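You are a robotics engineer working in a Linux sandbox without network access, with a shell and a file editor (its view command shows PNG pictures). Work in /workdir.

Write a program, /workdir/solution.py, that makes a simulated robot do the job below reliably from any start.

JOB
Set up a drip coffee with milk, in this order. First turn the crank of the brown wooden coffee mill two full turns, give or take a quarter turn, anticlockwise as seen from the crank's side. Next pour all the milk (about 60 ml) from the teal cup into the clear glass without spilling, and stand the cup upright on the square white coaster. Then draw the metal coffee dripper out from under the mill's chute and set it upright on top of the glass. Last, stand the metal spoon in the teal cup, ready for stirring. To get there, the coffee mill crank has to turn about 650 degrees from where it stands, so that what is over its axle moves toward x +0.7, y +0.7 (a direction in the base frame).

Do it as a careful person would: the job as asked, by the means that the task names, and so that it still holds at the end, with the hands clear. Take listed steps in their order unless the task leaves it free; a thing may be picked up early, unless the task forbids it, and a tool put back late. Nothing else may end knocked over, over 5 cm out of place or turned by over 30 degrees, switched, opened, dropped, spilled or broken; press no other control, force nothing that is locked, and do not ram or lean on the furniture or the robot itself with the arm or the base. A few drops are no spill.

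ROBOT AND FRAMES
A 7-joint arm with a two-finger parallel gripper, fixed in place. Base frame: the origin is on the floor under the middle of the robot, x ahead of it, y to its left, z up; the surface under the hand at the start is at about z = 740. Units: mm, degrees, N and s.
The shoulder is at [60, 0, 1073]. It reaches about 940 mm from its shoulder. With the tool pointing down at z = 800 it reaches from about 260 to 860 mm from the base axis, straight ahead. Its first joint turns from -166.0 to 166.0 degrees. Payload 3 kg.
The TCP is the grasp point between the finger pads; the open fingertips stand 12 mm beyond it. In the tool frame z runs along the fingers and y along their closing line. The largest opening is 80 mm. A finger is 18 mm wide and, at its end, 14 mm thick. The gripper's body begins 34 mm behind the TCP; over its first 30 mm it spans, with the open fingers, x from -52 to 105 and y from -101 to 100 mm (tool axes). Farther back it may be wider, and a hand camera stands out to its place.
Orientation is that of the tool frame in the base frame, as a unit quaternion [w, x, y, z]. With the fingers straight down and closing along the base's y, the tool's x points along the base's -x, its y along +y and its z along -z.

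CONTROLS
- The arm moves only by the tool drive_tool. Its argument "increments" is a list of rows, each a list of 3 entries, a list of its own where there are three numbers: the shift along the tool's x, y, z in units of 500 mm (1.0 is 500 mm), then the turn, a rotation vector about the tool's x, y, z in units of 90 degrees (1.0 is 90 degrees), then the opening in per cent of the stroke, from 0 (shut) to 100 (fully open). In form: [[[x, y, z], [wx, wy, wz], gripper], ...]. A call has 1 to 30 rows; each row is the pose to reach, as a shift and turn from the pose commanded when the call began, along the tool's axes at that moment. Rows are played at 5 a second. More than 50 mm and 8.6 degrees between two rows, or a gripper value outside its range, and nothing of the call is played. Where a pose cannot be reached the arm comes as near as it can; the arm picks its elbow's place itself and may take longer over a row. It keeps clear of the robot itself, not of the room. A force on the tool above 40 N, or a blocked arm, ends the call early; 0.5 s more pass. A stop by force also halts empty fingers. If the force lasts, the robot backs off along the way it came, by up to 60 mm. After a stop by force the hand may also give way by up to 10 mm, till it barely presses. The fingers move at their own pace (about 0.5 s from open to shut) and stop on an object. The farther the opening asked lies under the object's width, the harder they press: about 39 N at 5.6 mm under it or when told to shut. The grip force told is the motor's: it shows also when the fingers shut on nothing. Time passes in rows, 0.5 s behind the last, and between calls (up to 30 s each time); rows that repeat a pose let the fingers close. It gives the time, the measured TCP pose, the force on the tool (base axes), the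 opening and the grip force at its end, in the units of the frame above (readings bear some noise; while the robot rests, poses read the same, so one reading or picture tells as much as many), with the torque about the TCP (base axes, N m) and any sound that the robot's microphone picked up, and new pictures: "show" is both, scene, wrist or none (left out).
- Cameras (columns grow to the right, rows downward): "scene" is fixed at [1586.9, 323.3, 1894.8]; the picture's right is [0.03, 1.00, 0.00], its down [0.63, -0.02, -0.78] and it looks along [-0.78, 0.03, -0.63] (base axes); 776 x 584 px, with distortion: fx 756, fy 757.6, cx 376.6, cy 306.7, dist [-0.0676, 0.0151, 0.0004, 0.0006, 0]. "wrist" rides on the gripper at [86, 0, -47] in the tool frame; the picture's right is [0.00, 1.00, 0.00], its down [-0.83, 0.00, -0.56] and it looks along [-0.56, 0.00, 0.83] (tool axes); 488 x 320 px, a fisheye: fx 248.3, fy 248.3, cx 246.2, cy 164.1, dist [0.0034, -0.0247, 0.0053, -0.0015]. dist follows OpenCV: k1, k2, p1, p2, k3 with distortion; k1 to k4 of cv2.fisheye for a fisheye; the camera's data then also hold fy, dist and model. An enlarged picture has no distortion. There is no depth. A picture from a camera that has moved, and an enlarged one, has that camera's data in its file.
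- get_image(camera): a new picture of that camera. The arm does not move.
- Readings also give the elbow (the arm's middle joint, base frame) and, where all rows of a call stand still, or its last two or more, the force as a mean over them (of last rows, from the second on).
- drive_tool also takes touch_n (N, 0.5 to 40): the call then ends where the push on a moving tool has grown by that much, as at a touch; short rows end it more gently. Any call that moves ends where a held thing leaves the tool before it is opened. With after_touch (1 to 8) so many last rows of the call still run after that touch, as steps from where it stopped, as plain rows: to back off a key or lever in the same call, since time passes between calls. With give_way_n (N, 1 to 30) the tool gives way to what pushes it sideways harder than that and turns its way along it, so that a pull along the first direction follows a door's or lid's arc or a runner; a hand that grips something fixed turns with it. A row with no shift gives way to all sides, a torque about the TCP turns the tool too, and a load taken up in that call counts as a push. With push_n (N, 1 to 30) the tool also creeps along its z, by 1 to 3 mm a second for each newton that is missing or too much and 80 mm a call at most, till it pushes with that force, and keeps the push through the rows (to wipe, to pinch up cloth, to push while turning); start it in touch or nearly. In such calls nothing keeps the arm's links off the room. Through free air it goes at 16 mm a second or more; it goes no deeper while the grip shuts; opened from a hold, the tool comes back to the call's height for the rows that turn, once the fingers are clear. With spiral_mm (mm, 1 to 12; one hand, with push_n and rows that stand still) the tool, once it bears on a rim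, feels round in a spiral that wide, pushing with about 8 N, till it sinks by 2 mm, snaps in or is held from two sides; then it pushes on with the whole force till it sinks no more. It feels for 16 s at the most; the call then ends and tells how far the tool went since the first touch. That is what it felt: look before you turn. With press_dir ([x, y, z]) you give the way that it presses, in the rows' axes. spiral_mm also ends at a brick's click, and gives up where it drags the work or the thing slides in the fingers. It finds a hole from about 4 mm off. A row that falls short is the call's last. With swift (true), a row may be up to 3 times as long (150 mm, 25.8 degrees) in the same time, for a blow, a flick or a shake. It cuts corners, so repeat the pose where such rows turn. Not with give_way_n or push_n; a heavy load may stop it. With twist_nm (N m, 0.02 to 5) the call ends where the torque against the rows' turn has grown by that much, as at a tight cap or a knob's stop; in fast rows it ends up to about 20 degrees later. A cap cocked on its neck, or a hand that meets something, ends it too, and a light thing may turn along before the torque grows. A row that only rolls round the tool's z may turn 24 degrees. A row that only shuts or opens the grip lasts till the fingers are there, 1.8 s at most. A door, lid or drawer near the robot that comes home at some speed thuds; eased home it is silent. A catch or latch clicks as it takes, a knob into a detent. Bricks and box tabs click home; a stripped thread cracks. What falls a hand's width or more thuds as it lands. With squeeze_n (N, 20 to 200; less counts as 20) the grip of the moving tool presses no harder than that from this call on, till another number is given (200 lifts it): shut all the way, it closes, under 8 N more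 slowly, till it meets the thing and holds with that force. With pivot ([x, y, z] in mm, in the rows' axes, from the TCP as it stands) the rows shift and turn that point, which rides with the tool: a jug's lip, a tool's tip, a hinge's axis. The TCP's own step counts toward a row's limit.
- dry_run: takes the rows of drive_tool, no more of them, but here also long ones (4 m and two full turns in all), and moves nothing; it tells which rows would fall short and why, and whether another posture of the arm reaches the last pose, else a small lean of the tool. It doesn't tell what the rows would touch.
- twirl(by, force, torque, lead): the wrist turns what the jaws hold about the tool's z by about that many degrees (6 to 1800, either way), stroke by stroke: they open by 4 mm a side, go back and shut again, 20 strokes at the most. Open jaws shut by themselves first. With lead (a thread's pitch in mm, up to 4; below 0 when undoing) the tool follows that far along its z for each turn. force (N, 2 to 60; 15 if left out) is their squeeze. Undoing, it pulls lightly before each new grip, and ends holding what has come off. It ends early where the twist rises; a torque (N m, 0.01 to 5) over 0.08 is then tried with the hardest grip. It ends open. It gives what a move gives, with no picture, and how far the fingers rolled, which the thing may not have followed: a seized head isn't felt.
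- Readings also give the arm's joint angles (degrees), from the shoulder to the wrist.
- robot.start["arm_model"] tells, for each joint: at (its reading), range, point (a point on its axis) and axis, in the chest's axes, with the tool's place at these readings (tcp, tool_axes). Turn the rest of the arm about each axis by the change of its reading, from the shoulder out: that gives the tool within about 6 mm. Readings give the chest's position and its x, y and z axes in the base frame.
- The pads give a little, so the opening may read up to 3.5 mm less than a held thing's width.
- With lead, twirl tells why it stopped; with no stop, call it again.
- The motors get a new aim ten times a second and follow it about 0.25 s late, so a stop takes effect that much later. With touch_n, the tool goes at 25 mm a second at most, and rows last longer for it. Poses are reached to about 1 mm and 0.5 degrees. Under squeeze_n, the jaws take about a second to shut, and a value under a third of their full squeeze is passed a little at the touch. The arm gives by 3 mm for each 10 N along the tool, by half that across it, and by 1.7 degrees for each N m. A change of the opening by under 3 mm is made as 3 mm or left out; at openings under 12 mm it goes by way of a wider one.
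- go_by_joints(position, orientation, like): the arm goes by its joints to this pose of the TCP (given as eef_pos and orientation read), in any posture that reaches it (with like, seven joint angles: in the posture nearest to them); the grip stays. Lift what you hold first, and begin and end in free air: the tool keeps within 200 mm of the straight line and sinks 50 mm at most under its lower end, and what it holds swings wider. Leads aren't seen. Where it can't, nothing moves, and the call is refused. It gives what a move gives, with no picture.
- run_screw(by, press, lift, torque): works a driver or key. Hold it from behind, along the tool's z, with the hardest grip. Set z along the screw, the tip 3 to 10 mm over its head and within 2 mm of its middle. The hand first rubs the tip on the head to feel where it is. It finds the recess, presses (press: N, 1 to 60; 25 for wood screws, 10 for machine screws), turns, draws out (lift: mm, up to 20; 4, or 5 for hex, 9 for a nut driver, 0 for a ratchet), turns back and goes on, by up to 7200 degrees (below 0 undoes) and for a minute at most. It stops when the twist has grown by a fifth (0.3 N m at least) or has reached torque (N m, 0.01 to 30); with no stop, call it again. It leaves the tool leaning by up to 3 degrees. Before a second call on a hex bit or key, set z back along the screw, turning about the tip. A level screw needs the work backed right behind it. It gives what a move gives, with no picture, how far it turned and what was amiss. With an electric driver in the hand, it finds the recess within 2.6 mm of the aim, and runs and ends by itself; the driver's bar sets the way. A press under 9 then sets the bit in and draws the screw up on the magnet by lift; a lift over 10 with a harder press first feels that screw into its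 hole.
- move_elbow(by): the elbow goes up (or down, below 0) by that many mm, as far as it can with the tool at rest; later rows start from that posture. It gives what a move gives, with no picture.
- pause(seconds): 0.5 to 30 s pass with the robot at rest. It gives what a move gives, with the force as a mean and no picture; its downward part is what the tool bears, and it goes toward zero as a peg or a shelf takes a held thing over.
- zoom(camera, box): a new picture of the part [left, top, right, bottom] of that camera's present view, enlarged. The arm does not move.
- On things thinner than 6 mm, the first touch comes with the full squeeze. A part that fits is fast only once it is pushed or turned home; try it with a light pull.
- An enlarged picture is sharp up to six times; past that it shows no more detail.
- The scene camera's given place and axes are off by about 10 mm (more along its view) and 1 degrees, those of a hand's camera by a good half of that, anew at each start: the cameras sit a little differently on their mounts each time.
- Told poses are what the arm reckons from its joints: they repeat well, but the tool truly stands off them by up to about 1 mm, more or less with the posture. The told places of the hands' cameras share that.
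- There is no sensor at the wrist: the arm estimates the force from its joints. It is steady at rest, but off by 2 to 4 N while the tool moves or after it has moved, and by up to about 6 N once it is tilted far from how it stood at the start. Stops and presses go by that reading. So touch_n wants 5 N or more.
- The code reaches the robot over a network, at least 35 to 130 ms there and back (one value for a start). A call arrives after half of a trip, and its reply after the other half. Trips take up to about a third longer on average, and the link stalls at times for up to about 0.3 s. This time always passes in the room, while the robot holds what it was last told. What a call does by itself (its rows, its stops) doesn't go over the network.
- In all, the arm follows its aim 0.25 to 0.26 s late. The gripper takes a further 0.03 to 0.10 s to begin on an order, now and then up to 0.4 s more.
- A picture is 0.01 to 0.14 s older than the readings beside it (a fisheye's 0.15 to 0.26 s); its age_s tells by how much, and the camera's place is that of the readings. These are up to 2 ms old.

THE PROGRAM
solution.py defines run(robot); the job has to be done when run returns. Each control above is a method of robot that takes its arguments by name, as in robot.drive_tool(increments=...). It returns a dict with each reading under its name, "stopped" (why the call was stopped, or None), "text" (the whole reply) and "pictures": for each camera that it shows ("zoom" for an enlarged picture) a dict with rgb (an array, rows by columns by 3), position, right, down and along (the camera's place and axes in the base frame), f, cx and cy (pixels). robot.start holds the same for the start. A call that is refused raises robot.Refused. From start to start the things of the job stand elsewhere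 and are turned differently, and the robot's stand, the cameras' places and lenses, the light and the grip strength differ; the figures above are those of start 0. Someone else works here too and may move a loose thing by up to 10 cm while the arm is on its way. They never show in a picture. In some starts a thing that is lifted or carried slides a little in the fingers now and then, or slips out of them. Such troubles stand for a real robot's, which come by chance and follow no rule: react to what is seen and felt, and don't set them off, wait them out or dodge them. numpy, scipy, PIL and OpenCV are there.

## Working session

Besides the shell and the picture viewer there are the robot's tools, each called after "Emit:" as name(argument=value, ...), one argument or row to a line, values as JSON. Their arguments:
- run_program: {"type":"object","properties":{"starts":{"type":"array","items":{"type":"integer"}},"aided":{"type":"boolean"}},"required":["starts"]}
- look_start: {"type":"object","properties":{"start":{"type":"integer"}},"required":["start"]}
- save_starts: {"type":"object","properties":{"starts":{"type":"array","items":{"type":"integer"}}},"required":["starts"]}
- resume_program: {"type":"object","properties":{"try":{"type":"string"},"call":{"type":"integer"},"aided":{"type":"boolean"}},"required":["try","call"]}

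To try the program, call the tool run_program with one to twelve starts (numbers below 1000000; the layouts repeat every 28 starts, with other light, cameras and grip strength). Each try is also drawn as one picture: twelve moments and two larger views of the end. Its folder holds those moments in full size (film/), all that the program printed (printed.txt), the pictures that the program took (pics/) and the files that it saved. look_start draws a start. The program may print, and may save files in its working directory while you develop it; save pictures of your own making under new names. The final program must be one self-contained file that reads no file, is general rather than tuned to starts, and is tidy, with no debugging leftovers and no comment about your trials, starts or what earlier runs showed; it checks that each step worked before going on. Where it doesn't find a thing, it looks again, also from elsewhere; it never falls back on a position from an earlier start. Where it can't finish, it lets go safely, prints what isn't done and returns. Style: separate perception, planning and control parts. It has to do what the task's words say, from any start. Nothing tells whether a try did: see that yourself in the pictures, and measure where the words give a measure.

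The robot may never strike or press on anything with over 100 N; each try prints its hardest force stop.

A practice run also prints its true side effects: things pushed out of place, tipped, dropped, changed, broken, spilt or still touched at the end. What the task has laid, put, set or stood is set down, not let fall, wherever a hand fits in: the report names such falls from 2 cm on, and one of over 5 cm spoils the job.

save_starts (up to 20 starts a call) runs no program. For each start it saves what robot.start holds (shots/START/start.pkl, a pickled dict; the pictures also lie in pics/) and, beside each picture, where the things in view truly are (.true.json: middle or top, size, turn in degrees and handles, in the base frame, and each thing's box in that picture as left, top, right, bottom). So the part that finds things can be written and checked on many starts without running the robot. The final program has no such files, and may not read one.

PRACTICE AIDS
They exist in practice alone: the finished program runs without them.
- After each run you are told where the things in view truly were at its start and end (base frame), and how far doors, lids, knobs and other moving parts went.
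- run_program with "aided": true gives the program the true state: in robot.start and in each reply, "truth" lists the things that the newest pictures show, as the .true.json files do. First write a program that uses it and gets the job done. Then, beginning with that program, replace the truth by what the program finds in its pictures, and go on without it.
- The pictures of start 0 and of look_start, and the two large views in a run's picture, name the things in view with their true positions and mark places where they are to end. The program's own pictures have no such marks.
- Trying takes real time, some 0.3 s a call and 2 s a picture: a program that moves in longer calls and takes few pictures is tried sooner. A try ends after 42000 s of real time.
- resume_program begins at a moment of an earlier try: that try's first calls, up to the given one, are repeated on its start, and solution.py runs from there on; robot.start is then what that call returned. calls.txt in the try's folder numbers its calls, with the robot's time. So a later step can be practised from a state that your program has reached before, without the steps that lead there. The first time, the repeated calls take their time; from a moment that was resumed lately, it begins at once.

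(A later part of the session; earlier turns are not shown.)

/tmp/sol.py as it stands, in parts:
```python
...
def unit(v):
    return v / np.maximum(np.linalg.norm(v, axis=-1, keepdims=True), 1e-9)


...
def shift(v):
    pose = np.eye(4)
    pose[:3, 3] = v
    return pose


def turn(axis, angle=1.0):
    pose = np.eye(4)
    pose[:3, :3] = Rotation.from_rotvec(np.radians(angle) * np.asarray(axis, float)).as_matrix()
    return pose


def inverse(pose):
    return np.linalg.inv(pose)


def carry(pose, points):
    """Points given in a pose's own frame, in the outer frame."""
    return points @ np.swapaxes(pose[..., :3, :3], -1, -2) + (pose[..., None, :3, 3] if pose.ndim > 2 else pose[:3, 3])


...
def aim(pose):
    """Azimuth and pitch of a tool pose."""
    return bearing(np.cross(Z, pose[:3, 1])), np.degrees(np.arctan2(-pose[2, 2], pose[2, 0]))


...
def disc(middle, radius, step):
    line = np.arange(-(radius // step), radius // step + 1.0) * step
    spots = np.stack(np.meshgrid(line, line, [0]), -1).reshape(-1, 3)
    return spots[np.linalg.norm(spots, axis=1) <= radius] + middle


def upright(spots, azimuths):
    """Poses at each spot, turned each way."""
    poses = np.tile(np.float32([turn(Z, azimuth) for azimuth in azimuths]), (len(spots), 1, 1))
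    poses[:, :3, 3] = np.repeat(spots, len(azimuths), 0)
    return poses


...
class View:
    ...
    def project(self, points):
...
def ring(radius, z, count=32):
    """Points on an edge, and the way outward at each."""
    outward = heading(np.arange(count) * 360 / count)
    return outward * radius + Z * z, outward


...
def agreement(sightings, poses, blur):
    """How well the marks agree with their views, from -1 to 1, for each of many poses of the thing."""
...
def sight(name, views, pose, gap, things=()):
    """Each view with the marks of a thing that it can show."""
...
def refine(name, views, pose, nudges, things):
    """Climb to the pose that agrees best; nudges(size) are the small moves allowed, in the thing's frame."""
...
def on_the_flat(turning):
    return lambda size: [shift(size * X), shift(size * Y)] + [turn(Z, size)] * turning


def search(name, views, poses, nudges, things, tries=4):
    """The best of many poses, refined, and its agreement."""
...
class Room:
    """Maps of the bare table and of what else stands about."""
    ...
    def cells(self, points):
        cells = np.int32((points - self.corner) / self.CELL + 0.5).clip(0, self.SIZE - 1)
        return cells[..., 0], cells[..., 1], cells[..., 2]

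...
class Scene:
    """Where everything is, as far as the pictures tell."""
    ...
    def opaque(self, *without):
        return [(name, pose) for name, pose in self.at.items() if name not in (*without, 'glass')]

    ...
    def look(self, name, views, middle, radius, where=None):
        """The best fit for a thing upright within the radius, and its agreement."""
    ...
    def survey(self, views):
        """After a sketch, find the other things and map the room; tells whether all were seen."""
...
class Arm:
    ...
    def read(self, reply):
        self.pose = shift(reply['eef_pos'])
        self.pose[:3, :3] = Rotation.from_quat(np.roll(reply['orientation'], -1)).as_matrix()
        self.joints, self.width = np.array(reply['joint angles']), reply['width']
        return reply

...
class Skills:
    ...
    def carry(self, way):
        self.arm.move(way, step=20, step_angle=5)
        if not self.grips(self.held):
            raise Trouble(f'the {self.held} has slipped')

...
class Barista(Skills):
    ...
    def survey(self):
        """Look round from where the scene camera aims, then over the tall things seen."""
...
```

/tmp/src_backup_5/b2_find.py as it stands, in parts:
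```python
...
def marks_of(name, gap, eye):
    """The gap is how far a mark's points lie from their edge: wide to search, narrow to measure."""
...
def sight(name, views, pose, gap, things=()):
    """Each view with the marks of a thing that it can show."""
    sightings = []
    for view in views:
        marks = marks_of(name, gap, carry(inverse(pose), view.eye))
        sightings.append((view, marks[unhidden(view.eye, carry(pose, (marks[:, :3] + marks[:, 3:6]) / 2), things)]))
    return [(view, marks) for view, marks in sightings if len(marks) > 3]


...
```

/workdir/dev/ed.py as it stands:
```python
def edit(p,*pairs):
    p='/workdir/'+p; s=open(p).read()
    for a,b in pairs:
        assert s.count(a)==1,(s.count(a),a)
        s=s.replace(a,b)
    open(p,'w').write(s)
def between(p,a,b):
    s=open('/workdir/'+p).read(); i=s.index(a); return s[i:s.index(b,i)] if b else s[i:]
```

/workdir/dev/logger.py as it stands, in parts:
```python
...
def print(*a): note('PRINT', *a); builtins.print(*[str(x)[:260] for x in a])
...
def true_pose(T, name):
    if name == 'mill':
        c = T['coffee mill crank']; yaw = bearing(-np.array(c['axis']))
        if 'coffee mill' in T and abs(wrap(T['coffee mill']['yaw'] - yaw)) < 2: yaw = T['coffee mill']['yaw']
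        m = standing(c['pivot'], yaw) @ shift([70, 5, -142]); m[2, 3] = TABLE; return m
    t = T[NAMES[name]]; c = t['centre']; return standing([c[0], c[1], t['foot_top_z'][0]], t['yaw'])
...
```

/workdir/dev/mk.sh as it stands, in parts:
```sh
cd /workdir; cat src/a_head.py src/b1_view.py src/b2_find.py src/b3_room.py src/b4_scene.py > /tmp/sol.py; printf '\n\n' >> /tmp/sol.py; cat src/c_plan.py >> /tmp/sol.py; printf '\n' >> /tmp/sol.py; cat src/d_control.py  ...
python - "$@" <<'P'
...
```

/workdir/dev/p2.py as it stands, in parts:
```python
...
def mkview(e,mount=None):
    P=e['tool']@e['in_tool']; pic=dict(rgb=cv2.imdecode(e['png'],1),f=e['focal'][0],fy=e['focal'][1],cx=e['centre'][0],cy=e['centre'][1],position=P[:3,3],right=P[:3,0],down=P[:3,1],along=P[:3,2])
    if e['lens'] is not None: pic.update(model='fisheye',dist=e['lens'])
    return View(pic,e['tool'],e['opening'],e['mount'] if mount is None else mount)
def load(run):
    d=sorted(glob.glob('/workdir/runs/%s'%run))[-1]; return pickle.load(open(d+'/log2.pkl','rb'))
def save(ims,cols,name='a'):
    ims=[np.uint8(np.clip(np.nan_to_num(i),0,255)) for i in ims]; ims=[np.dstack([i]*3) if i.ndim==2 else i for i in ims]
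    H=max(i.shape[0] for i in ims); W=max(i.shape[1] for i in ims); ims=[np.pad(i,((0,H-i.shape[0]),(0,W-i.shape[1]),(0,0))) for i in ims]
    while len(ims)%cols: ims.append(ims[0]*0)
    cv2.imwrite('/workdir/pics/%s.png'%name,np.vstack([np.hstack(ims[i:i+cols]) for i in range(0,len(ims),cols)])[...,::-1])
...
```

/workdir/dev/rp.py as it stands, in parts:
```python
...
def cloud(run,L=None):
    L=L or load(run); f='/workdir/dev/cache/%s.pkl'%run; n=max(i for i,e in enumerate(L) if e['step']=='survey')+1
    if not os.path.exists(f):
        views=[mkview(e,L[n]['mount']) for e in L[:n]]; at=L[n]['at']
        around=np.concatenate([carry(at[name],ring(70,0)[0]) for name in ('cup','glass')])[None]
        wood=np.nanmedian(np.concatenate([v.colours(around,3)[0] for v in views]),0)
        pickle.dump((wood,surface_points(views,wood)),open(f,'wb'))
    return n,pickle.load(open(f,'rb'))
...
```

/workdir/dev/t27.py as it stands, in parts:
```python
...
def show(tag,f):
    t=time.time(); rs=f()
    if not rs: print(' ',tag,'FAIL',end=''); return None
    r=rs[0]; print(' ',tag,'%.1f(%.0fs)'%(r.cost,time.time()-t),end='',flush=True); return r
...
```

View /workdir/pics/a.png

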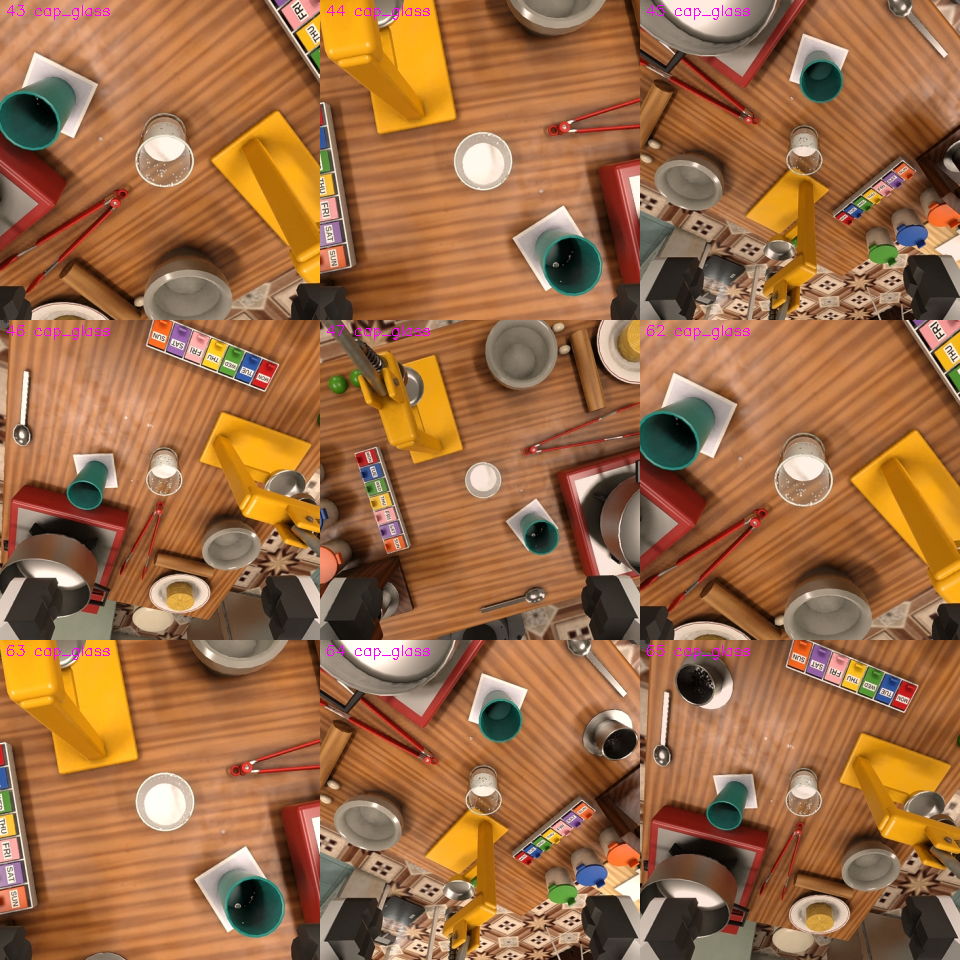

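```bash
cd /workdir; for r in runs/02[134]_*; do echo -n "$(basename $r): "; grep -E "find glass [23]" $r/dev.txt | sed -E 's/.*(True|False) score ([0-9.]+).*/\2/' | tr '\n' ' '; echo -n " | "; grep -E "find glass 1" $r/dev.txt | sed -E 's/.*(True|False) score ([0-9.]+).*/\2/' | tr '\n' ' '; echo; done
for n in cup coaster dripper spoon; do echo $n; cat runs/02[34]_*/dev.txt | grep -E "find $n [123] True" | sed -E 's/.*score ([0-9.]+).*/\1/' | sort -n | head -12 | tr '\n' ' '; echo; done
cat > dev/t50.py <<'E'
exec(open('dev/rp.py').read())
L=load('024_start52'); ims=[]
for i in (24,25,43,44,45,46,47,54):
    e=L[i]; v=mkview(e); G=true_pose(e['truth'],'glass'); p=v.project(carry(G,70*Z)); h=int(60*v.focal[0]/np.linalg.norm(v.eye-G[:3,3]-70*Z))
    x,y=np.int32(p); im=v.rgb[y-h:y+h,x-h:x+h]; print(i,v.rgb.shape,h,agreement(sight('glass',[v],G,1.5),G[None],.75)); ims.append(cv2.resize(im,(300,300),interpolation=cv2.INTER_CUBIC))
save(ims,4)
E
python dev/t50.py
```

```text
021_start0: 0.79 0.49 0.56  | 0.66 0.57 0.59 0.60 
021_start1: 0.86  | 0.88 0.83 
021_start10: 0.88 0.52 0.52  | 0.91 0.83 0.66 0.71 
021_start20: 0.89 0.54 0.54 0.56  | 0.78 0.64 0.43 0.23 0.33 0.42 0.18 0.32 0.46 0.37 0.61 0.67 
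021_start22: 0.82 0.52 0.50  | 0.66 0.70 0.51 0.41 
021_start4: 0.91  | 
021_start5: 0.86 0.51 0.50  | 0.84 0.85 0.57 0.60 
021_start7: 0.84 0.48 0.49  | 0.90 0.85 0.64 0.63 
023_start1: 0.87 0.86 0.58 0.56  | 0.88 0.80 0.61 0.63 
023_start19: 0.83 0.82 0.64 0.64  | 0.68 0.61 0.62 0.76 
023_start24: 0.52 0.30 0.35  | 0.88 0.79 0.63 0.65 
023_start26: 0.90 0.63 0.63  | 0.73 0.73 0.65 0.64 
023_start27: 0.87 0.52 0.54  | 0.81 0.86 0.60 0.65 
023_start4: 0.90 0.54 0.53 0.55  | 0.74 0.85 0.56 0.59 
023_start48: 0.89 0.54 0.61  | 0.61 0.67 0.60 0.68 
023_start50: 0.84 0.53 0.51 0.55 0.53 0.58  | 0.68 0.66 0.49 0.48 
024_start12: 0.83 0.50 0.49  | 0.77 0.77 0.59 0.68 
024_start15: 0.87 0.57 0.57  | 0.82 0.58 0.70 0.69 
024_start16: 0.81 0.53 0.52  | 0.75 0.75 0.62 0.68 
024_start18: 0.89 0.55 0.54  | 0.80 0.82 0.64 0.67 
024_start47: 0.87 0.53 0.53  | 0.74 0.69 0.56 0.64 
024_start52: 0.44 0.27 0.22 0.20 0.33 0.29 0.22 0.18 0.36  | 0.89 0.78 0.59 0.65 
024_start60: 0.88 0.53 0.54  | 0.72 0.67 0.57 0.56 
024_start78: 0.81 0.51 0.50  | 0.79 0.74 0.58 0.59 
cup
0.63 0.64 0.64 0.65 0.65 0.66 0.66 0.66 0.66 0.66 0.66 0.66 
coaster
0.79 0.80 0.80 0.82 0.83 0.83 0.83 0.83 0.84 0.84 0.84 0.84 
dripper
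0.32 0.38 0.42 0.43 0.45 0.45 0.48 0.48 0.49 0.49 0.49 0.50 
spoon
0.51 0.51 0.51 0.51 0.52 0.53 0.53 0.53 0.54 0.54 0.54 0.55 
24 (488, 488, 3) 71 [0.58]
25 (488, 488, 3) 71 [0.22]
43 (488, 488, 3) 71 [0.28]
44 (488, 488, 3) 70 [0.15]
45 (488, 488, 3) 44 [0.1]
46 (488, 488, 3) 44 [0.35]
47 (488, 488, 3) 44 [0.09]
54 (488, 488, 3) 71 [0.17]
```

View /workdir/pics/a.png

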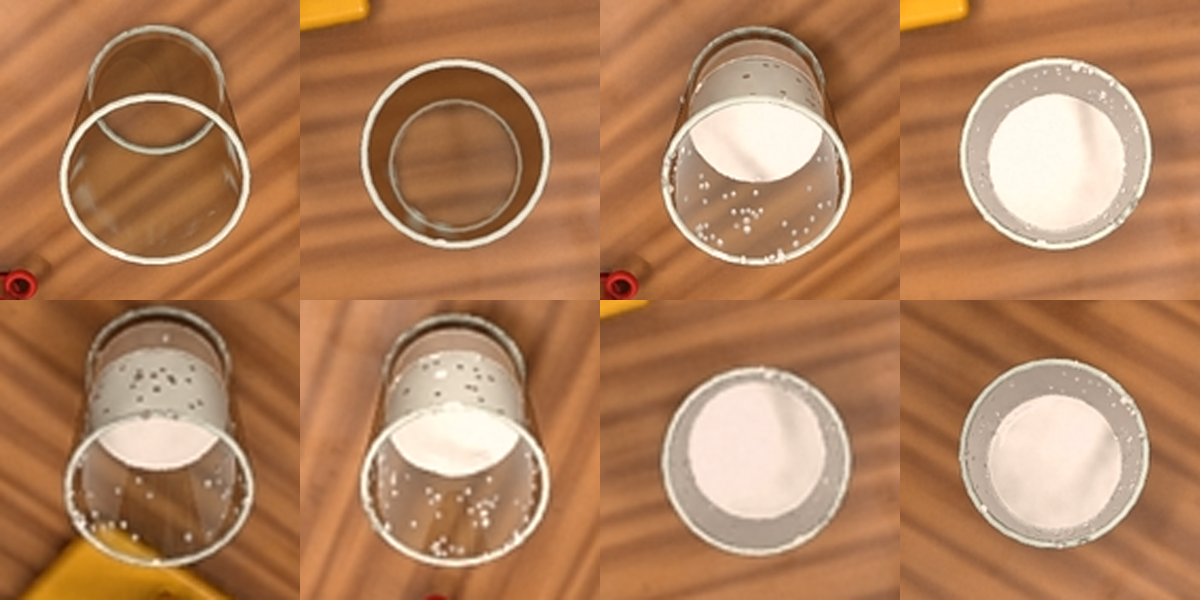

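```bash
cd /workdir; cat > dev/t51.py <<'E'
exec(open('dev/rp.py').read())
for run,idx in (('024_start52',(24,25,43,44,45,46,47,53,54,72,73)),('023_start24',None),('024_start47',None)):
    L=load(run); ims=[]
    idx=idx or [int(l.split('pic')[1].split()[0])+d for l in open(f'runs/{run}/dev.txt') if 'find glass 2' in l for d in (-1,0)]
    for i in idx:
        e=L[i]; v=mkview(e); G=true_pose(e['truth'],'glass')
        P,s=search('glass',[v],upright(disc(G[:3,3],10,2),[0]),on_the_flat(False),[])
        P3,s3=refine('glass',[v],P,lambda z:[shift(z*X),shift(z*Y),shift(z*unit(v.eye-P[:3,3]-95*Z)*3)],[])
        print(run,i,'err',(P-G)[:3,3],'%.2f'%s,'3d',(P3-G)[:3,3],'%.2f'%s3,'eye',(v.eye-G[:3,3]).round(),'tool aim',np.round(aim(v.tool)), 'call',e['call'])
        p=v.project(carry(G,70*Z)); h=int(60*v.focal[0]/np.linalg.norm(v.eye-G[:3,3]-70*Z)); x,y=np.int32(p)
        im=cv2.resize(v.rgb[y-h:y+h,x-h:x+h],(300,300),interpolation=cv2.INTER_CUBIC)
        for q in (v.project(carry(G,ring(34.3,95)[0]))-[x-h,y-h]+.5)*150/h: cv2.circle(im,tuple(np.int32(q)),1,(0,0,255),-1)
        ims.append(im)
    if run=='024_start52': save(ims[:8],4); print(L[30]['mount'])
E
python dev/t51.py
```

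```text
024_start52 24 err [1.   1.25 0.  ] 0.91 3d [0.67 1.23 0.67] 0.91 eye [-179.  -10.  457.] tool aim [-176.   82.] call 144
024_start52 25 err [-0.5  -2.25  0.  ] 0.88 3d [-0.46 -2.23 -0.75] 0.88 eye [-20. -16. 499.] tool aim [34. 52.] call 147
024_start52 43 err [1.  1.5 0. ] 0.59 3d [0.67 1.47 0.67] 0.59 eye [-179.  -12.  457.] tool aim [-176.   82.] call 214
024_start52 44 err [-0.75 -2.    0.  ] 0.52 3d [-0.68 -1.94 -1.5 ] 0.52 eye [-20. -18. 498.] tool aim [34. 52.] call 217
024_start52 45 err [-2.    1.75  0.  ] 0.63 3d [-2.13  0.48  1.85] 0.63 eye [ -31. -284.  512.] tool aim [-96.  90.] call 220
024_start52 46 err [1.75 0.   0.  ] 0.62 3d [1.07 0.33 1.29] 0.62 eye [-228.  110.  530.] tool aim [154.  86.] call 223
024_start52 47 err [-1.25 -2.25  0.  ] 0.52 3d [-1.35 -2.3  -1.5 ] 0.52 eye [ 34.  15. 597.] tool aim [29. 60.] call 226
024_start52 53 err [0.25 1.25 0.  ] 0.61 3d [-0.36  0.98  1.34] 0.62 eye [-164.  -73.  457.] tool aim [-156.   82.] call 246
024_start52 54 err [ 0.75 -1.75  0.  ] 0.47 3d [ 0.78 -1.61 -2.25] 0.48 eye [ -5. -27. 498.] tool aim [74. 52.] call 249
024_start52 72 err [0.25 1.25 0.  ] 0.61 3d [-0.36  0.98  1.34] 0.62 eye [-164.  -71.  457.] tool aim [-156.   82.] call 317
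024_start52 73 err [ 0.5 -1.5  0. ] 0.46 3d [ 0.52 -1.41 -1.5 ] 0.47 eye [ -4. -25. 499.] tool aim [75. 52.] call 320
[[ 1.    0.    0.01  4.45]
 [-0.    1.    0.01  2.84]
 [-0.01 -0.01  1.   -0.68]
 [ 0.    0.    0.    1.  ]]
023_start24 24 err [1. 1. 0.] 0.90 3d [0.33 0.97 1.34] 0.90 eye [-180.   -8.  457.] tool aim [-176.   82.] call 140
023_start24 25 err [-0.25 -2.25  0.  ] 0.87 3d [-0.25 -2.25  0.  ] 0.87 eye [-18. -19. 499.] tool aim [34. 52.] call 143
023_start24 43 err [1. 1. 0.] 0.57 3d [0.67 0.98 0.67] 0.57 eye [-180.  -10.  458.] tool aim [-176.   82.] call 210
023_start24 44 err [ 0.  -2.5  0. ] 0.52 3d [ 0.11 -2.39 -2.24] 0.52 eye [-19. -22. 499.] tool aim [34. 52.] call 213
023_start24 52 err [1.   0.75 0.  ] 0.61 3d [0.33 0.72 1.34] 0.61 eye [-179.   -8.  458.] tool aim [-176.   82.] call 249
023_start24 53 err [-0.25 -2.25  0.  ] 0.58 3d [-0.25 -2.25  0.  ] 0.58 eye [-17. -20. 499.] tool aim [34. 52.] call 252
024_start47 24 err [2.5 1.  0. ] 0.89 3d [1.13 0.75 3.37] 0.90 eye [-171.  -26.  455.] tool aim [-169.   82.] call 140
024_start47 25 err [1.5  1.25 0.  ] 0.85 3d [1.68 1.17 1.5 ] 0.85 eye [-17. -21. 494.] tool aim [-120.   60.] call 143
024_start47 43 err [2.5 1.  0. ] 0.60 3d [1.19 0.79 2.69] 0.61 eye [-173.  -27.  454.] tool aim [-169.   82.] call 210
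024_start47 44 err [1.25 1.25 0.  ] 0.49 3d [1.25 1.25 0.  ] 0.49 eye [-19. -22. 494.] tool aim [-120.   60.] call 213
024_start47 52 err [2.25 1.   0.  ] 0.60 3d [0.95 0.81 2.7 ] 0.61 eye [-171.  -25.  455.] tool aim [-169.   82.] call 249
024_start47 53 err [1.25 1.   0.  ] 0.50 3d [1.25 1.   0.  ] 0.50 eye [-17. -21. 494.] tool aim [-119.   60.] call 252
```

View /workdir/pics/a.png

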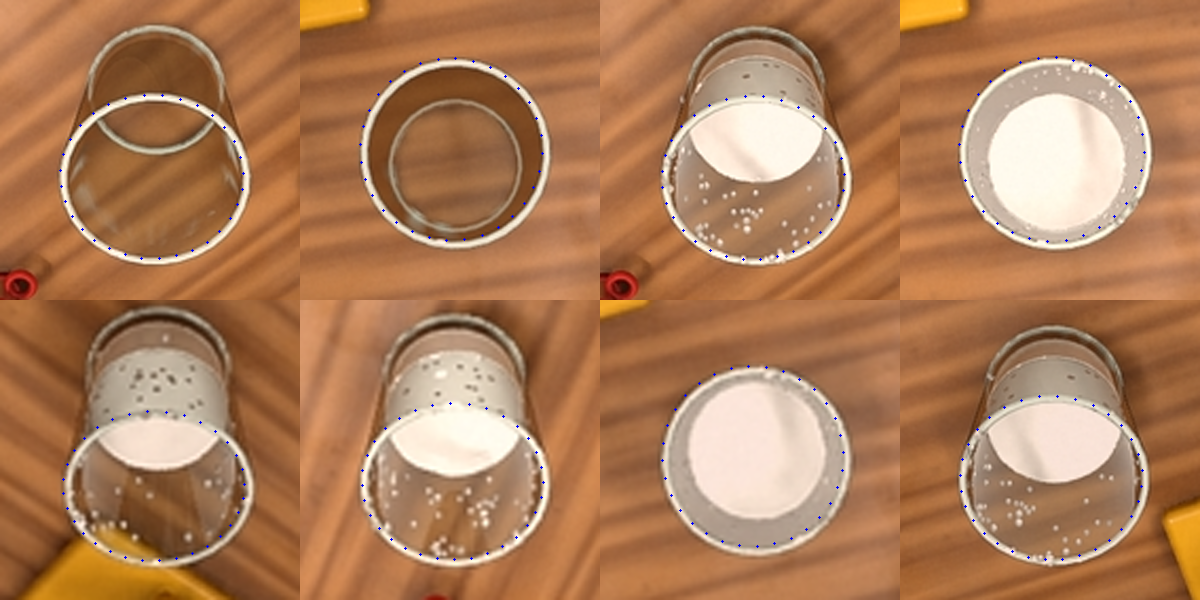

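```bash
cd /workdir; grep -v refused runs/024_start16/dev.txt | cut -c1-250 | sed -n 1,16p; sed -n 1,75p runs/024_start16/moves.txt | grep go_by | cut -c1-130; for r in runs/02[34]_*; do echo -n "$(basename $r): "; grep -E "sketch|   survey" $r/dev.txt | awk '{printf "%s-%s ", $1,$2}'; echo; done
```

```text
== survey call 0 pic 0 0s
   sketch True 24s ('mill', array([-3.9, -2.1,  0. ]), 45.0) ('cup', array([-6.9, -2.1,  0. ]), 0) ('glass', array([-1.7,  0.1,  0. ]), 0)
   sketch True 149s ('mill', array([-4.2, -0.6,  0. ]), 45.0) ('cup', array([-2.9,  0.6,  0. ]), 0) ('glass', array([-1.9,  1.1,  0. ]), 0)
   crank 11 70 true 70.0 score 0.52 mill 0.31 [-2.4  0.4  0. ] -0.2 pic 10
   survey False 204s ('mill', array([-2.4,  0.4,  0. ]), -0.2) ('cup', array([-2.9,  0.6,  0. ]), 0) ('glass', array([-1.9,  1.1,  0. ]), 0) ('dripper', array([-2. ,  0.9,  0. ]), 0) ('coaster', array([-1.2,  0.9,  0. ]), 0)
   sketch True 33s ('mill', array([-3.9, -1.4,  0. ]), 45.0) ('cup', array([-2.9,  0.6,  0. ]), 0) ('glass', array([-1.9,  1.1,  0. ]), 0)
   sketch True 76s ('mill', array([-2.7, -1.1,  0. ]), 45.0) ('cup', array([-3.2,  0.4,  0. ]), 0) ('glass', array([-1.7,  1.4,  0. ]), 0)
   crank 19 67 true 70.0 score 0.51 mill 0.31 [-1.6 -0.1  0. ] -0.2 pic 18
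   survey False 99s ('mill', array([-1.6, -0.1,  0. ]), -0.2) ('cup', array([-3.2,  0.4,  0. ]), 0) ('glass', array([-1.7,  1.4,  0. ]), 0) ('dripper', array([-1.2,  0.4,  0. ]), 0) ('coaster', array([-1. ,  1.2,  0. ]), 0)
PRINT While trying to find the things: there is no place to look from
== recover call 65 pic 19 1009s
== survey call 67 pic 19 1014s
   sketch True 14s ('mill', array([-4.7, -0.4,  0. ]), 45.0) ('cup', array([-7.7, -0.4,  0. ]), 0) ('glass', array([-1.7,  1.6,  0. ]), 0)
   sketch True 28s ('mill', array([-3.9, -0.6,  0. ]), 45.0) ('cup', array([-3.2,  0.4,  0. ]), 0) ('glass', array([-1.9,  1.6,  0. ]), 0)
   crank 11 69 true 70.0 score 0.51 mill 0.33 [-2.9  1.1  0. ] -0.2 pic 29
   survey True 45s ('mill', array([-2.9,  1.1,  0. ]), -0.2) ('cup', array([-3.2,  0.4,  0. ]), 0) ('glass', array([-1.9,  1.6,  0. ]), 0) ('dripper', array([-2.5,  1.6,  0. ]), 0) ('coaster', array([-1.6,  1.3,  0. ]), 0) ('spoon', array([-2.4,  3.1
1 go_by_joints 3 1.1 [ 366.  317. 1153.] [ 43. -20.   1. 127.   3.  76.  44.] [ 4.  0. -3.] 80.0 
4 go_by_joints 12 4.4 [ 341.  283. 1182.] [ 40. -16.   5. 117.   1.  99.  -1.] [ 3.  1. -1.] 80.0 
7 go_by_joints 21 7.5 [ 360.  466. 1186.] [ 62.  18.   1.  76. -15. 112. -30.] [4. 0. 1.] 80.0 
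10 go_by_joints 29 10.9 [ 195.  405. 1158.] [ 72. -21.   1. 126.  -2.  79. -25.] [ 3.  1. -2.] 80.0 
13 go_by_joints 41 14.9 [ 523.  123. 1180.] [ 12.  -4.  -0. 104.   6.  96.  20.] [ 2.  1. -1.] 80.0 
16 go_by_joints 106 34.9 [ 542.  -25. 1177.] [  1.  -6.   1. 109. -11.  90. -40.] [2. 3. 0.] 80.0 
19 go_by_joints 115 38.9 [ 693.  143. 1147.] [ 9. 17.  4. 84.  0. 80. 50.] [1. 1. 0.] 80.0 
22 go_by_joints 126 43.2 [ 688.  286. 1141.] [ 23.  25.   2.  73.  -1.  82. -49.] [ 2. -2. -1.] 80.0 
25 go_by_joints 134 46.3 [ 425.  537. 1148.] [ 55.  17.   1.  84.  -2.  80. -49.] [ 2. -0. -1.] 80.0 
28 go_by_joints 144 50.4 [ 212.  458. 1178.] [ 61.  -7.   6. 109.  11.  90.  40.] [ 2.  1. -2.] 80.0 
31 go_by_joints 154 54.1 [ 539.  326. 1182.] [ 34.  38.  -0.  46.   0. 133.   0.] [1. 4. 1.] 80.0 
34 go_by_joints 574 88.3 [  -4.  421. 1158.] [ 94. -21.   5. 126.  -1.  79. -26.] [3. 2. 0.] 80.0 
37 go_by_joints 585 93.5 [ 529. -101. 1180.] [-12.  -4.  -3. 104.   6.  96.  20.] [0. 1. 0.] 80.0 
40 go_by_joints 695 126.7 [ 539.   76. 1178.] [ -2.  -6.   7. 108.  11.  90.  40.] [ 1.  1. -2.] 80.0 
43 go_by_joints 705 131.5 [ 706.  -73. 1147.] [ -9.  18.   4.  83.  -3.  80. -48.] [ 1. -1. -1.] 80.0 
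46 go_by_joints 714 136.0 [ 556.  483. 1141.] [43. 26.  2. 72. -1. 82. 50.] [3. 0. 1.] 80.0 
49 go_by_joints 723 139.6 [ 227.  629. 1147.] [74. 18.  1. 83.  1. 80. 49.] [ 2.  1. -1.] 80.0 
52 go_by_joints 733 143.6 [ 307.  418. 1178.] [ 63.  -6.   1. 109. -11.  90. -41.] [ 3.  2. -0.] 80.0 
55 go_by_joints 743 147.6 [ 540.  327. 1181.] [ 34.  39.   1.  43.  -0. 134.  -0.] [2. 3. 0.] 80.0 
58 go_by_joints 985 181.8 [ 470.  279. 1182.] [ 33. -15.   1. 120.   0.  70.  -1.] [4. 0. 1.] 80.0 
59 go_by_joints 990 183.9 [ 134.  490. 1182.] [ 80. -15.   2. 120.   1.  70. -16.] [ 3. -1. -0.] 80.0 
60 go_by_joints 993 184.9 [ 135.  490. 1182.] [ 80. -15.   2. 120.   1.  70. -16.] [2. 0. 0.] 80.0 
61 go_by_joints 995 185.9 [ 135.  490. 1182.] [ 80. -15.   2. 120.   0.  70. -16.] [3. 0. 0.] 80.0 
62 go_by_joints 998 186.8 [ 136.  490. 1181.] [ 79. -15.   2. 120.   0.  70. -16.] [2. 0. 0.] 80.0 
63 go_by_joints 1001 187.8 [ 137.  490. 1181.] [ 79. -15.   2. 120.   0.  70. -17.] [2. 1. 0.] 80.0 
64 go_by_joints 1004 188.9 [ 137.  489. 1181.] [ 82. -15.  -1. 120.  -0.  70. -16.] [2. 0. 1.] 80.0 
65 go_by_joints 1008 190.4 [-123.  461. 1182.] [108. -15.   3. 120.   1.  70.   0.] [4. 2. 0.] 80.0 
68 go_by_joints 1022 195.9 [ 374.  264. 1153.] [ 41. -24.  -1. 131.   1.  78.  20.] [ 2.  1. -0.] 80.0 
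71 go_by_joints 1032 199.5 [ 413.  186. 1160.] [  8. -28.  -1. 140.  48.  81.  68.] [-1. -0.  0.] 80.0 
74 go_by_joints 1046 204.9 [ 354.  466. 1186.] [ 64.  12.   3.  86. -22. 104. -46.] [ 3.  1. -0.] 80.0 
77 go_by_joints 1054 207.9 [ 243.  420. 1158.] [ 63. -16.   4. 122.  -4.  77. -50.] [ 6.  1. -0.] 80.0 
80 go_by_joints 1066 212.4 [ 525.  100. 1180.] [ 14.  -4.  -1. 104.  -0.  97.   0.] [ 0.  1. -1.] 80.0 
83 go_by_joints 1120 230.2 [ 564.  -39. 1178.] [  9.  -6.  -8. 109. -15.  85. -60.] [2. 2. 0.] 80.0 
86 go_by_joints 1133 234.9 [ 666.   92. 1148.] [ 7. 11.  1. 93.  1. 78. 25.] [ 0. -0. -0.] 80.0 
89 go_by_joints 1143 239.1 [ 750.  282. 1141.] [ 22.  45.   1.  41.  -0.  94. -72.] [ 1. -2. -2.] 80.0 
92 go_by_joints 1152 242.8 [ 477.  564. 1147.] [ 54.  29.  -0.  67.  -2.  85. -71.] [ 2.  2. -1.] 80.0 
95 go_by_joints 1165 247.7 [ 228.  436. 1178.] [ 63.  -7.   3. 109.   6.  93.  20.] [ 3.  1. -0.] 80.0 
98 go_by_joints 1173 251.4 [ 524.  342. 1181.] [ 40.  33.   0.  53. -11. 128. -18.] [2. 1. 0.] 80.0 
101 go_by_joints 1297 285.4 [ 399.  357. 1112.] [ 44. -12.   2. 126.   1.  65. -49.] [ 2. -1. -1.] 80.0 
104 go_by_joints 1311 290.7 [ 400.  479. 1136.] [  55.   -5.   -0.  121.   -0.   44. -180.] [ 1. -2. -1.] 80.0 
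107 go_by_joints 1328 298.2 [ 312.  458. 1124.] [ 55.  -4.   5. 115.   5.  73.  53.] [ 2.  0. -1.] 80.0 
023_start1: sketch-True sketch-True survey-True 
023_start19: sketch-True sketch-True survey-True 
023_start24: sketch-True sketch-True survey-True 
023_start26: sketch-True sketch-True survey-True 
023_start27: sketch-True sketch-True survey-True 
023_start4: sketch-True sketch-True survey-True 
023_start48: sketch-True sketch-True survey-True 
023_start50: sketch-True sketch-True survey-True 
024_start12: sketch-True sketch-True survey-True 
024_start15: sketch-True sketch-True survey-True 
024_start16: sketch-True sketch-True survey-False sketch-True sketch-True survey-False sketch-True sketch-True survey-True 
024_start18: sketch-True sketch-True survey-True 
024_start47: sketch-True sketch-True survey-True 
024_start52: sketch-True sketch-True survey-True 
024_start60: sketch-True sketch-True survey-True 
024_start78: sketch-True sketch-True survey-True 
```

```bash
cd /workdir; cat > dev/t52.py <<'E'
exec(open('dev/rp.py').read())
L=load('024_start16'); G=true_pose(L[-1]['truth'] if 0 else L[12]['truth'],'spoon')
for lo,hi,m in ((0,11,11),(0,19,19)):
    views=[mkview(e,L[m]['mount']) for e in L[lo:hi]]; sc=Scene(views[0]); sc.at={k:true_pose(L[12]['truth'],k) for k in ('mill','cup','glass')}
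    print(sc.survey(views), list(sc.at)); r=sc.room
    print('flat',r.flat_things[r.cells(G[:3,3])[:2]],'near',r.near_table[r.cells(G[:3,3])[:2]])
    for g in (G,G@turn(Z,180)): print(refine('spoon',views,g,on_the_flat(True),sc.opaque('spoon'))[1],[round(float(refine('spoon',[v],g,on_the_flat(True),sc.opaque('spoon'))[1]),2) for v in views])
    P,s=sc.look('spoon',views,G[:3,3],700,r.flat_things); print(s,(P-G)[:3,3])
    if hi==11:
        im=np.dstack([r.bare*120,r.flat_things*200,r.near_table*80]); c=r.cells(carry(G,np.outer([-80,0,80],X))); im[c[0],c[1]]=255; ims=[cv2.resize(np.uint8(im),(660,660),interpolation=0)]
        ims.append(np.vstack([views[i].rgb for i in (4,5)]))
save(ims,2)
E
python dev/t52.py
```

```text
False ['mill', 'cup', 'glass', 'crank', 'dripper', 'coaster']
flat True near True
0.34585714032573084 [0.34, 0.3, 0.27, 0.0, 0.36, 0.41, 0.38, 0.0, 0.0, 0.33, 0.27]
0.21393301313286586 [0.22, 0.19, 0.18, 0.0, 0.2, 0.24, 0.31, 0.0, 0.0, 0.21, 0.16]
0.3463238992998677 [-2.34  2.26  0.  ]
False ['mill', 'cup', 'glass', 'crank', 'dripper', 'coaster']
flat True near True
0.3560230307145552 [0.33, 0.3, 0.27, 0.0, 0.36, 0.41, 0.38, 0.0, 0.0, 0.33, 0.27, 0.0, 0.41, 0.37, 0.4, 0.34, 0.32, 0.0, 0.27]
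0.2184712438125892 [0.22, 0.19, 0.18, 0.0, 0.2, 0.24, 0.31, 0.0, 0.0, 0.2, 0.15, 0.0, 0.24, 0.22, 0.23, 0.23, 0.21, 0.0, 0.16]
0.3561217637495561 [-2.17  2.63  0.  ]
```

View /workdir/pics/a.png

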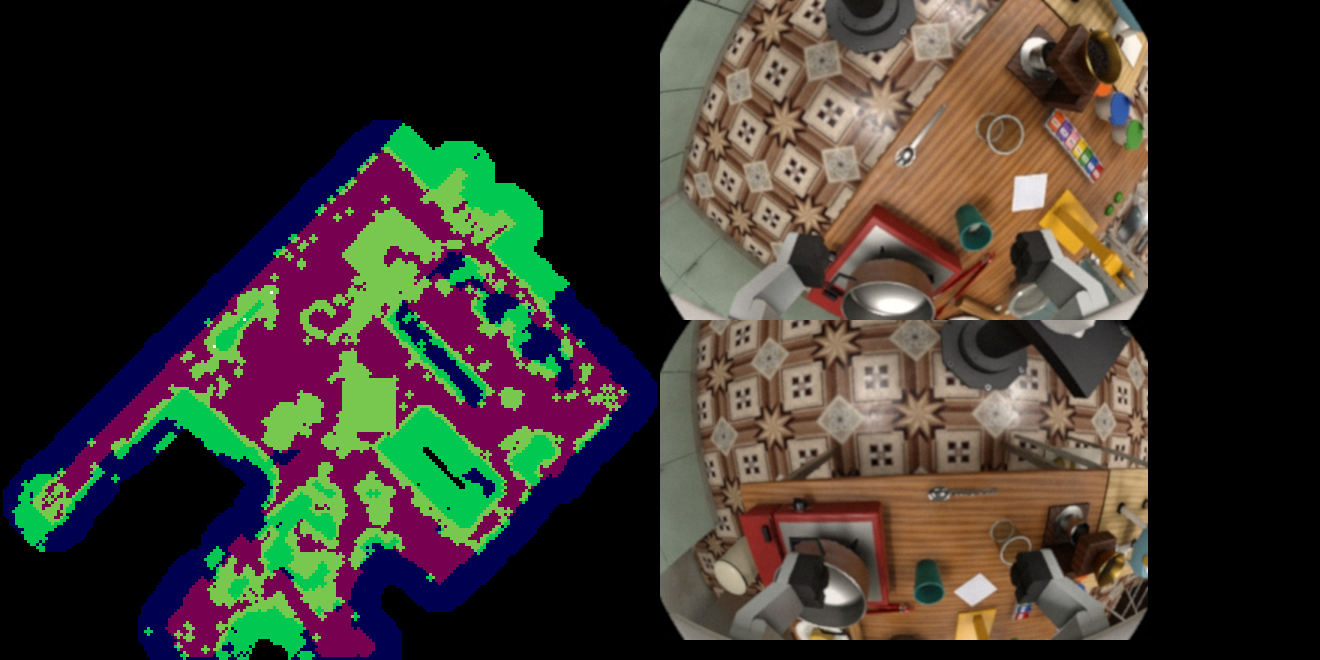

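```bash
cd /workdir; cat > dev/t53.py <<'E'
# survey: true score and best false score for each thing
exec(open('dev/rp.py').read())
for run in sys.argv[1:]:
    L=load(run); n,(wood,pts)=cloud(run,L); lo=n-11; T=L[n+1]['truth']
    views=[mkview(e,L[n]['mount']) for e in L[lo:n]]; at=L[n]['at']
    sharp=np.mean([np.abs(cv2.Laplacian(cv2.GaussianBlur(v.logs[...,1],None,.7),-1))[v.open>0].mean()/np.abs(cv2.Laplacian(cv2.GaussianBlur(v.logs[...,1],None,2),-1))[v.open>0].mean() for v in views])
    sc=Scene(views[0]); sc.room=Room(np.mean([at[k][:3,3] for k in ('mill','cup','glass')],0),*pts); out=[]
    for name in ('hopper','cup','glass','coaster','spoon'):
        key='mill' if name=='hopper' else name
        sc.at={k:v for k,v in at.items() if k!=key}
        P,s=sc.look(name,views,at[key][:3,3],8)
        where=(sc.room.flat_things if name in sc.SEARCH else np.ones_like(sc.room.bare)).copy()
        where[sc.room.cells(disc(at[key][:3,3],90 if name=='spoon' else 45,3))[:2]]=False
        F,f=sc.look(name,views,sc.room.corner+[660,660,0],650,where)
        out.append('%s %.2f/%.2f'%(name,s,f))
    print(run,'sharp %.2f'%sharp,*out,flush=True)
E
(python dev/t53.py 024_start16 024_start60 024_start78 024_start52 024_start47 024_start12 024_start15 024_start18 > /tmp/a.txt 2>&1 &
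python dev/t53.py 023_start1 023_start19 023_start24 023_start26 023_start27 023_start4 023_start48 023_start50 > /tmp/b.txt 2>&1; wait); cat /tmp/a.txt /tmp/b.txt
```

```text
024_start16 sharp 2.78 hopper 0.49/0.22 cup 0.47/0.22 glass 0.39/0.11 coaster 0.74/0.28 spoon 0.37/0.27
024_start60 sharp 2.82 hopper 0.59/0.26 cup 0.50/0.26 glass 0.38/0.19 coaster 0.70/0.18 spoon 0.39/0.34
024_start78 sharp 3.14 hopper 0.50/0.25 cup 0.54/0.25 glass 0.52/0.17 coaster 0.82/0.35 spoon 0.43/0.33
024_start52 sharp 3.96 hopper 0.53/0.19 cup 0.60/0.24 glass 0.58/0.14 coaster 0.87/0.35 spoon 0.45/0.36
024_start47 sharp 3.57 hopper 0.62/0.18 cup 0.58/0.27 glass 0.56/0.13 coaster 0.81/0.29 spoon 0.39/0.32
024_start12 sharp 2.78 hopper 0.52/0.18 cup 0.48/0.25 glass 0.46/0.12 coaster 0.74/0.27 spoon 0.37/0.32
024_start15 sharp 3.47 hopper 0.53/0.22 cup 0.54/0.23 glass 0.60/0.15 coaster 0.80/0.33 spoon 0.43/0.34
024_start18 sharp 3.71 hopper 0.65/0.16 cup 0.58/0.27 glass 0.67/0.21 coaster 0.85/0.28 spoon 0.39/0.33
023_start1 sharp 3.16 hopper 0.59/0.14 cup 0.52/0.25 glass 0.53/0.16 coaster 0.78/0.32 spoon 0.42/0.34
023_start19 sharp 2.64 hopper 0.49/0.21 cup 0.56/0.26 glass 0.45/0.17 coaster 0.74/0.26 spoon 0.39/0.29
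023_start24 sharp 3.10 hopper 0.49/0.21 cup 0.54/0.24 glass 0.41/0.13 coaster 0.78/0.35 spoon 0.37/0.32
023_start26 sharp 4.24 hopper 0.52/0.45 cup 0.58/0.23 glass 0.71/0.19 coaster 0.92/0.30 spoon 0.49/0.30
023_start27 sharp 3.75 hopper 0.62/0.22 cup 0.55/0.26 glass 0.63/0.18 coaster 0.86/0.34 spoon 0.45/0.35
023_start4 sharp 3.54 hopper 0.56/0.24 cup 0.52/0.24 glass 0.49/0.13 coaster 0.73/0.33 spoon 0.43/0.29
023_start48 sharp 3.16 hopper 0.54/0.19 cup 0.53/0.26 glass 0.45/0.18 coaster 0.80/0.26 spoon 0.39/0.33
023_start50 sharp 3.14 hopper 0.44/0.29 cup 0.54/0.23 glass 0.60/0.16 coaster 0.80/0.35 spoon 0.45/0.30
```

```bash
cd /workdir; cat > /tmp/e.py <<'E'
exec(open('/workdir/dev/ed.py').read())
edit('src/b2_find.py',("""    \"\"\"Each view with the marks of a thing that it can show.\"\"\"
    sightings = []
    for view in views:
        marks = marks_of(name, gap, carry(inverse(pose), view.eye))
""","""    \"\"\"Each view with the marks of a thing that it can show, no finer than its pixels.\"\"\"
    sightings = []
    for view in views:
        eye = carry(inverse(pose), view.eye)
        marks = marks_of(name, max(gap, KK * np.linalg.norm(eye) / view.focal[0]), eye)
"""))
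E
python /tmp/e.py; sed -i 's/^for run in sys.argv\[1:\]:/KK=float(os.environ["KK"])\nfor run in sys.argv[1:]:/' dev/t53.py
R="024_start16 024_start60 024_start12 024_start47 024_start18 023_start24 023_start26 023_start48"
(KK=1.5 python dev/t53.py $R > /tmp/a.txt 2>&1 &
KK=2.2 python dev/t53.py $R > /tmp/b.txt 2>&1; wait); cat /tmp/a.txt; echo; cat /tmp/b.txt
```

```text
024_start16 sharp 2.78 hopper 0.67/0.30 cup 0.63/0.29 glass 0.68/0.29 coaster 0.96/0.42 spoon 0.65/0.53
024_start60 sharp 2.82 hopper 0.77/0.34 cup 0.65/0.33 glass 0.69/0.36 coaster 0.89/0.38 spoon 0.68/0.53
024_start12 sharp 2.78 hopper 0.70/0.27 cup 0.60/0.34 glass 0.72/0.25 coaster 0.96/0.46 spoon 0.65/0.53
024_start47 sharp 3.57 hopper 0.77/0.27 cup 0.69/0.36 glass 0.80/0.25 coaster 0.96/0.42 spoon 0.66/0.53
024_start18 sharp 3.71 hopper 0.79/0.22 cup 0.69/0.36 glass 0.81/0.41 coaster 0.97/0.47 spoon 0.65/0.51
023_start24 sharp 3.10 hopper 0.66/0.28 cup 0.65/0.31 glass 0.72/0.24 coaster 0.96/0.45 spoon 0.65/0.55
023_start26 sharp 4.24 hopper 0.68/0.52 cup 0.69/0.30 glass 0.84/0.31 coaster 0.98/0.46 spoon 0.72/0.47
023_start48 sharp 3.16 hopper 0.71/0.28 cup 0.65/0.34 glass 0.73/0.35 coaster 0.97/0.42 spoon 0.67/0.53

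024_start16 sharp 2.78 hopper 0.72/0.34 cup 0.68/0.35 glass 0.77/0.40 coaster 0.98/0.49 spoon 0.76/0.59
024_start60 sharp 2.82 hopper 0.79/0.38 cup 0.69/0.37 glass 0.80/0.44 coaster 0.92/0.42 spoon 0.78/0.59
024_start12 sharp 2.78 hopper 0.74/0.33 cup 0.63/0.38 glass 0.79/0.33 coaster 0.98/0.49 spoon 0.75/0.60
024_start47 sharp 3.57 hopper 0.79/0.32 cup 0.71/0.40 glass 0.85/0.33 coaster 0.97/0.47 spoon 0.75/0.60
024_start18 sharp 3.71 hopper 0.80/0.28 cup 0.73/0.40 glass 0.83/0.50 coaster 0.98/0.53 spoon 0.75/0.60
023_start24 sharp 3.10 hopper 0.71/0.32 cup 0.69/0.35 glass 0.81/0.32 coaster 0.97/0.46 spoon 0.75/0.61
023_start26 sharp 4.24 hopper 0.71/0.52 cup 0.72/0.35 glass 0.85/0.39 coaster 0.98/0.45 spoon 0.80/0.52
023_start48 sharp 3.16 hopper 0.73/0.31 cup 0.69/0.38 glass 0.81/0.45 coaster 0.98/0.47 spoon 0.76/0.60
```

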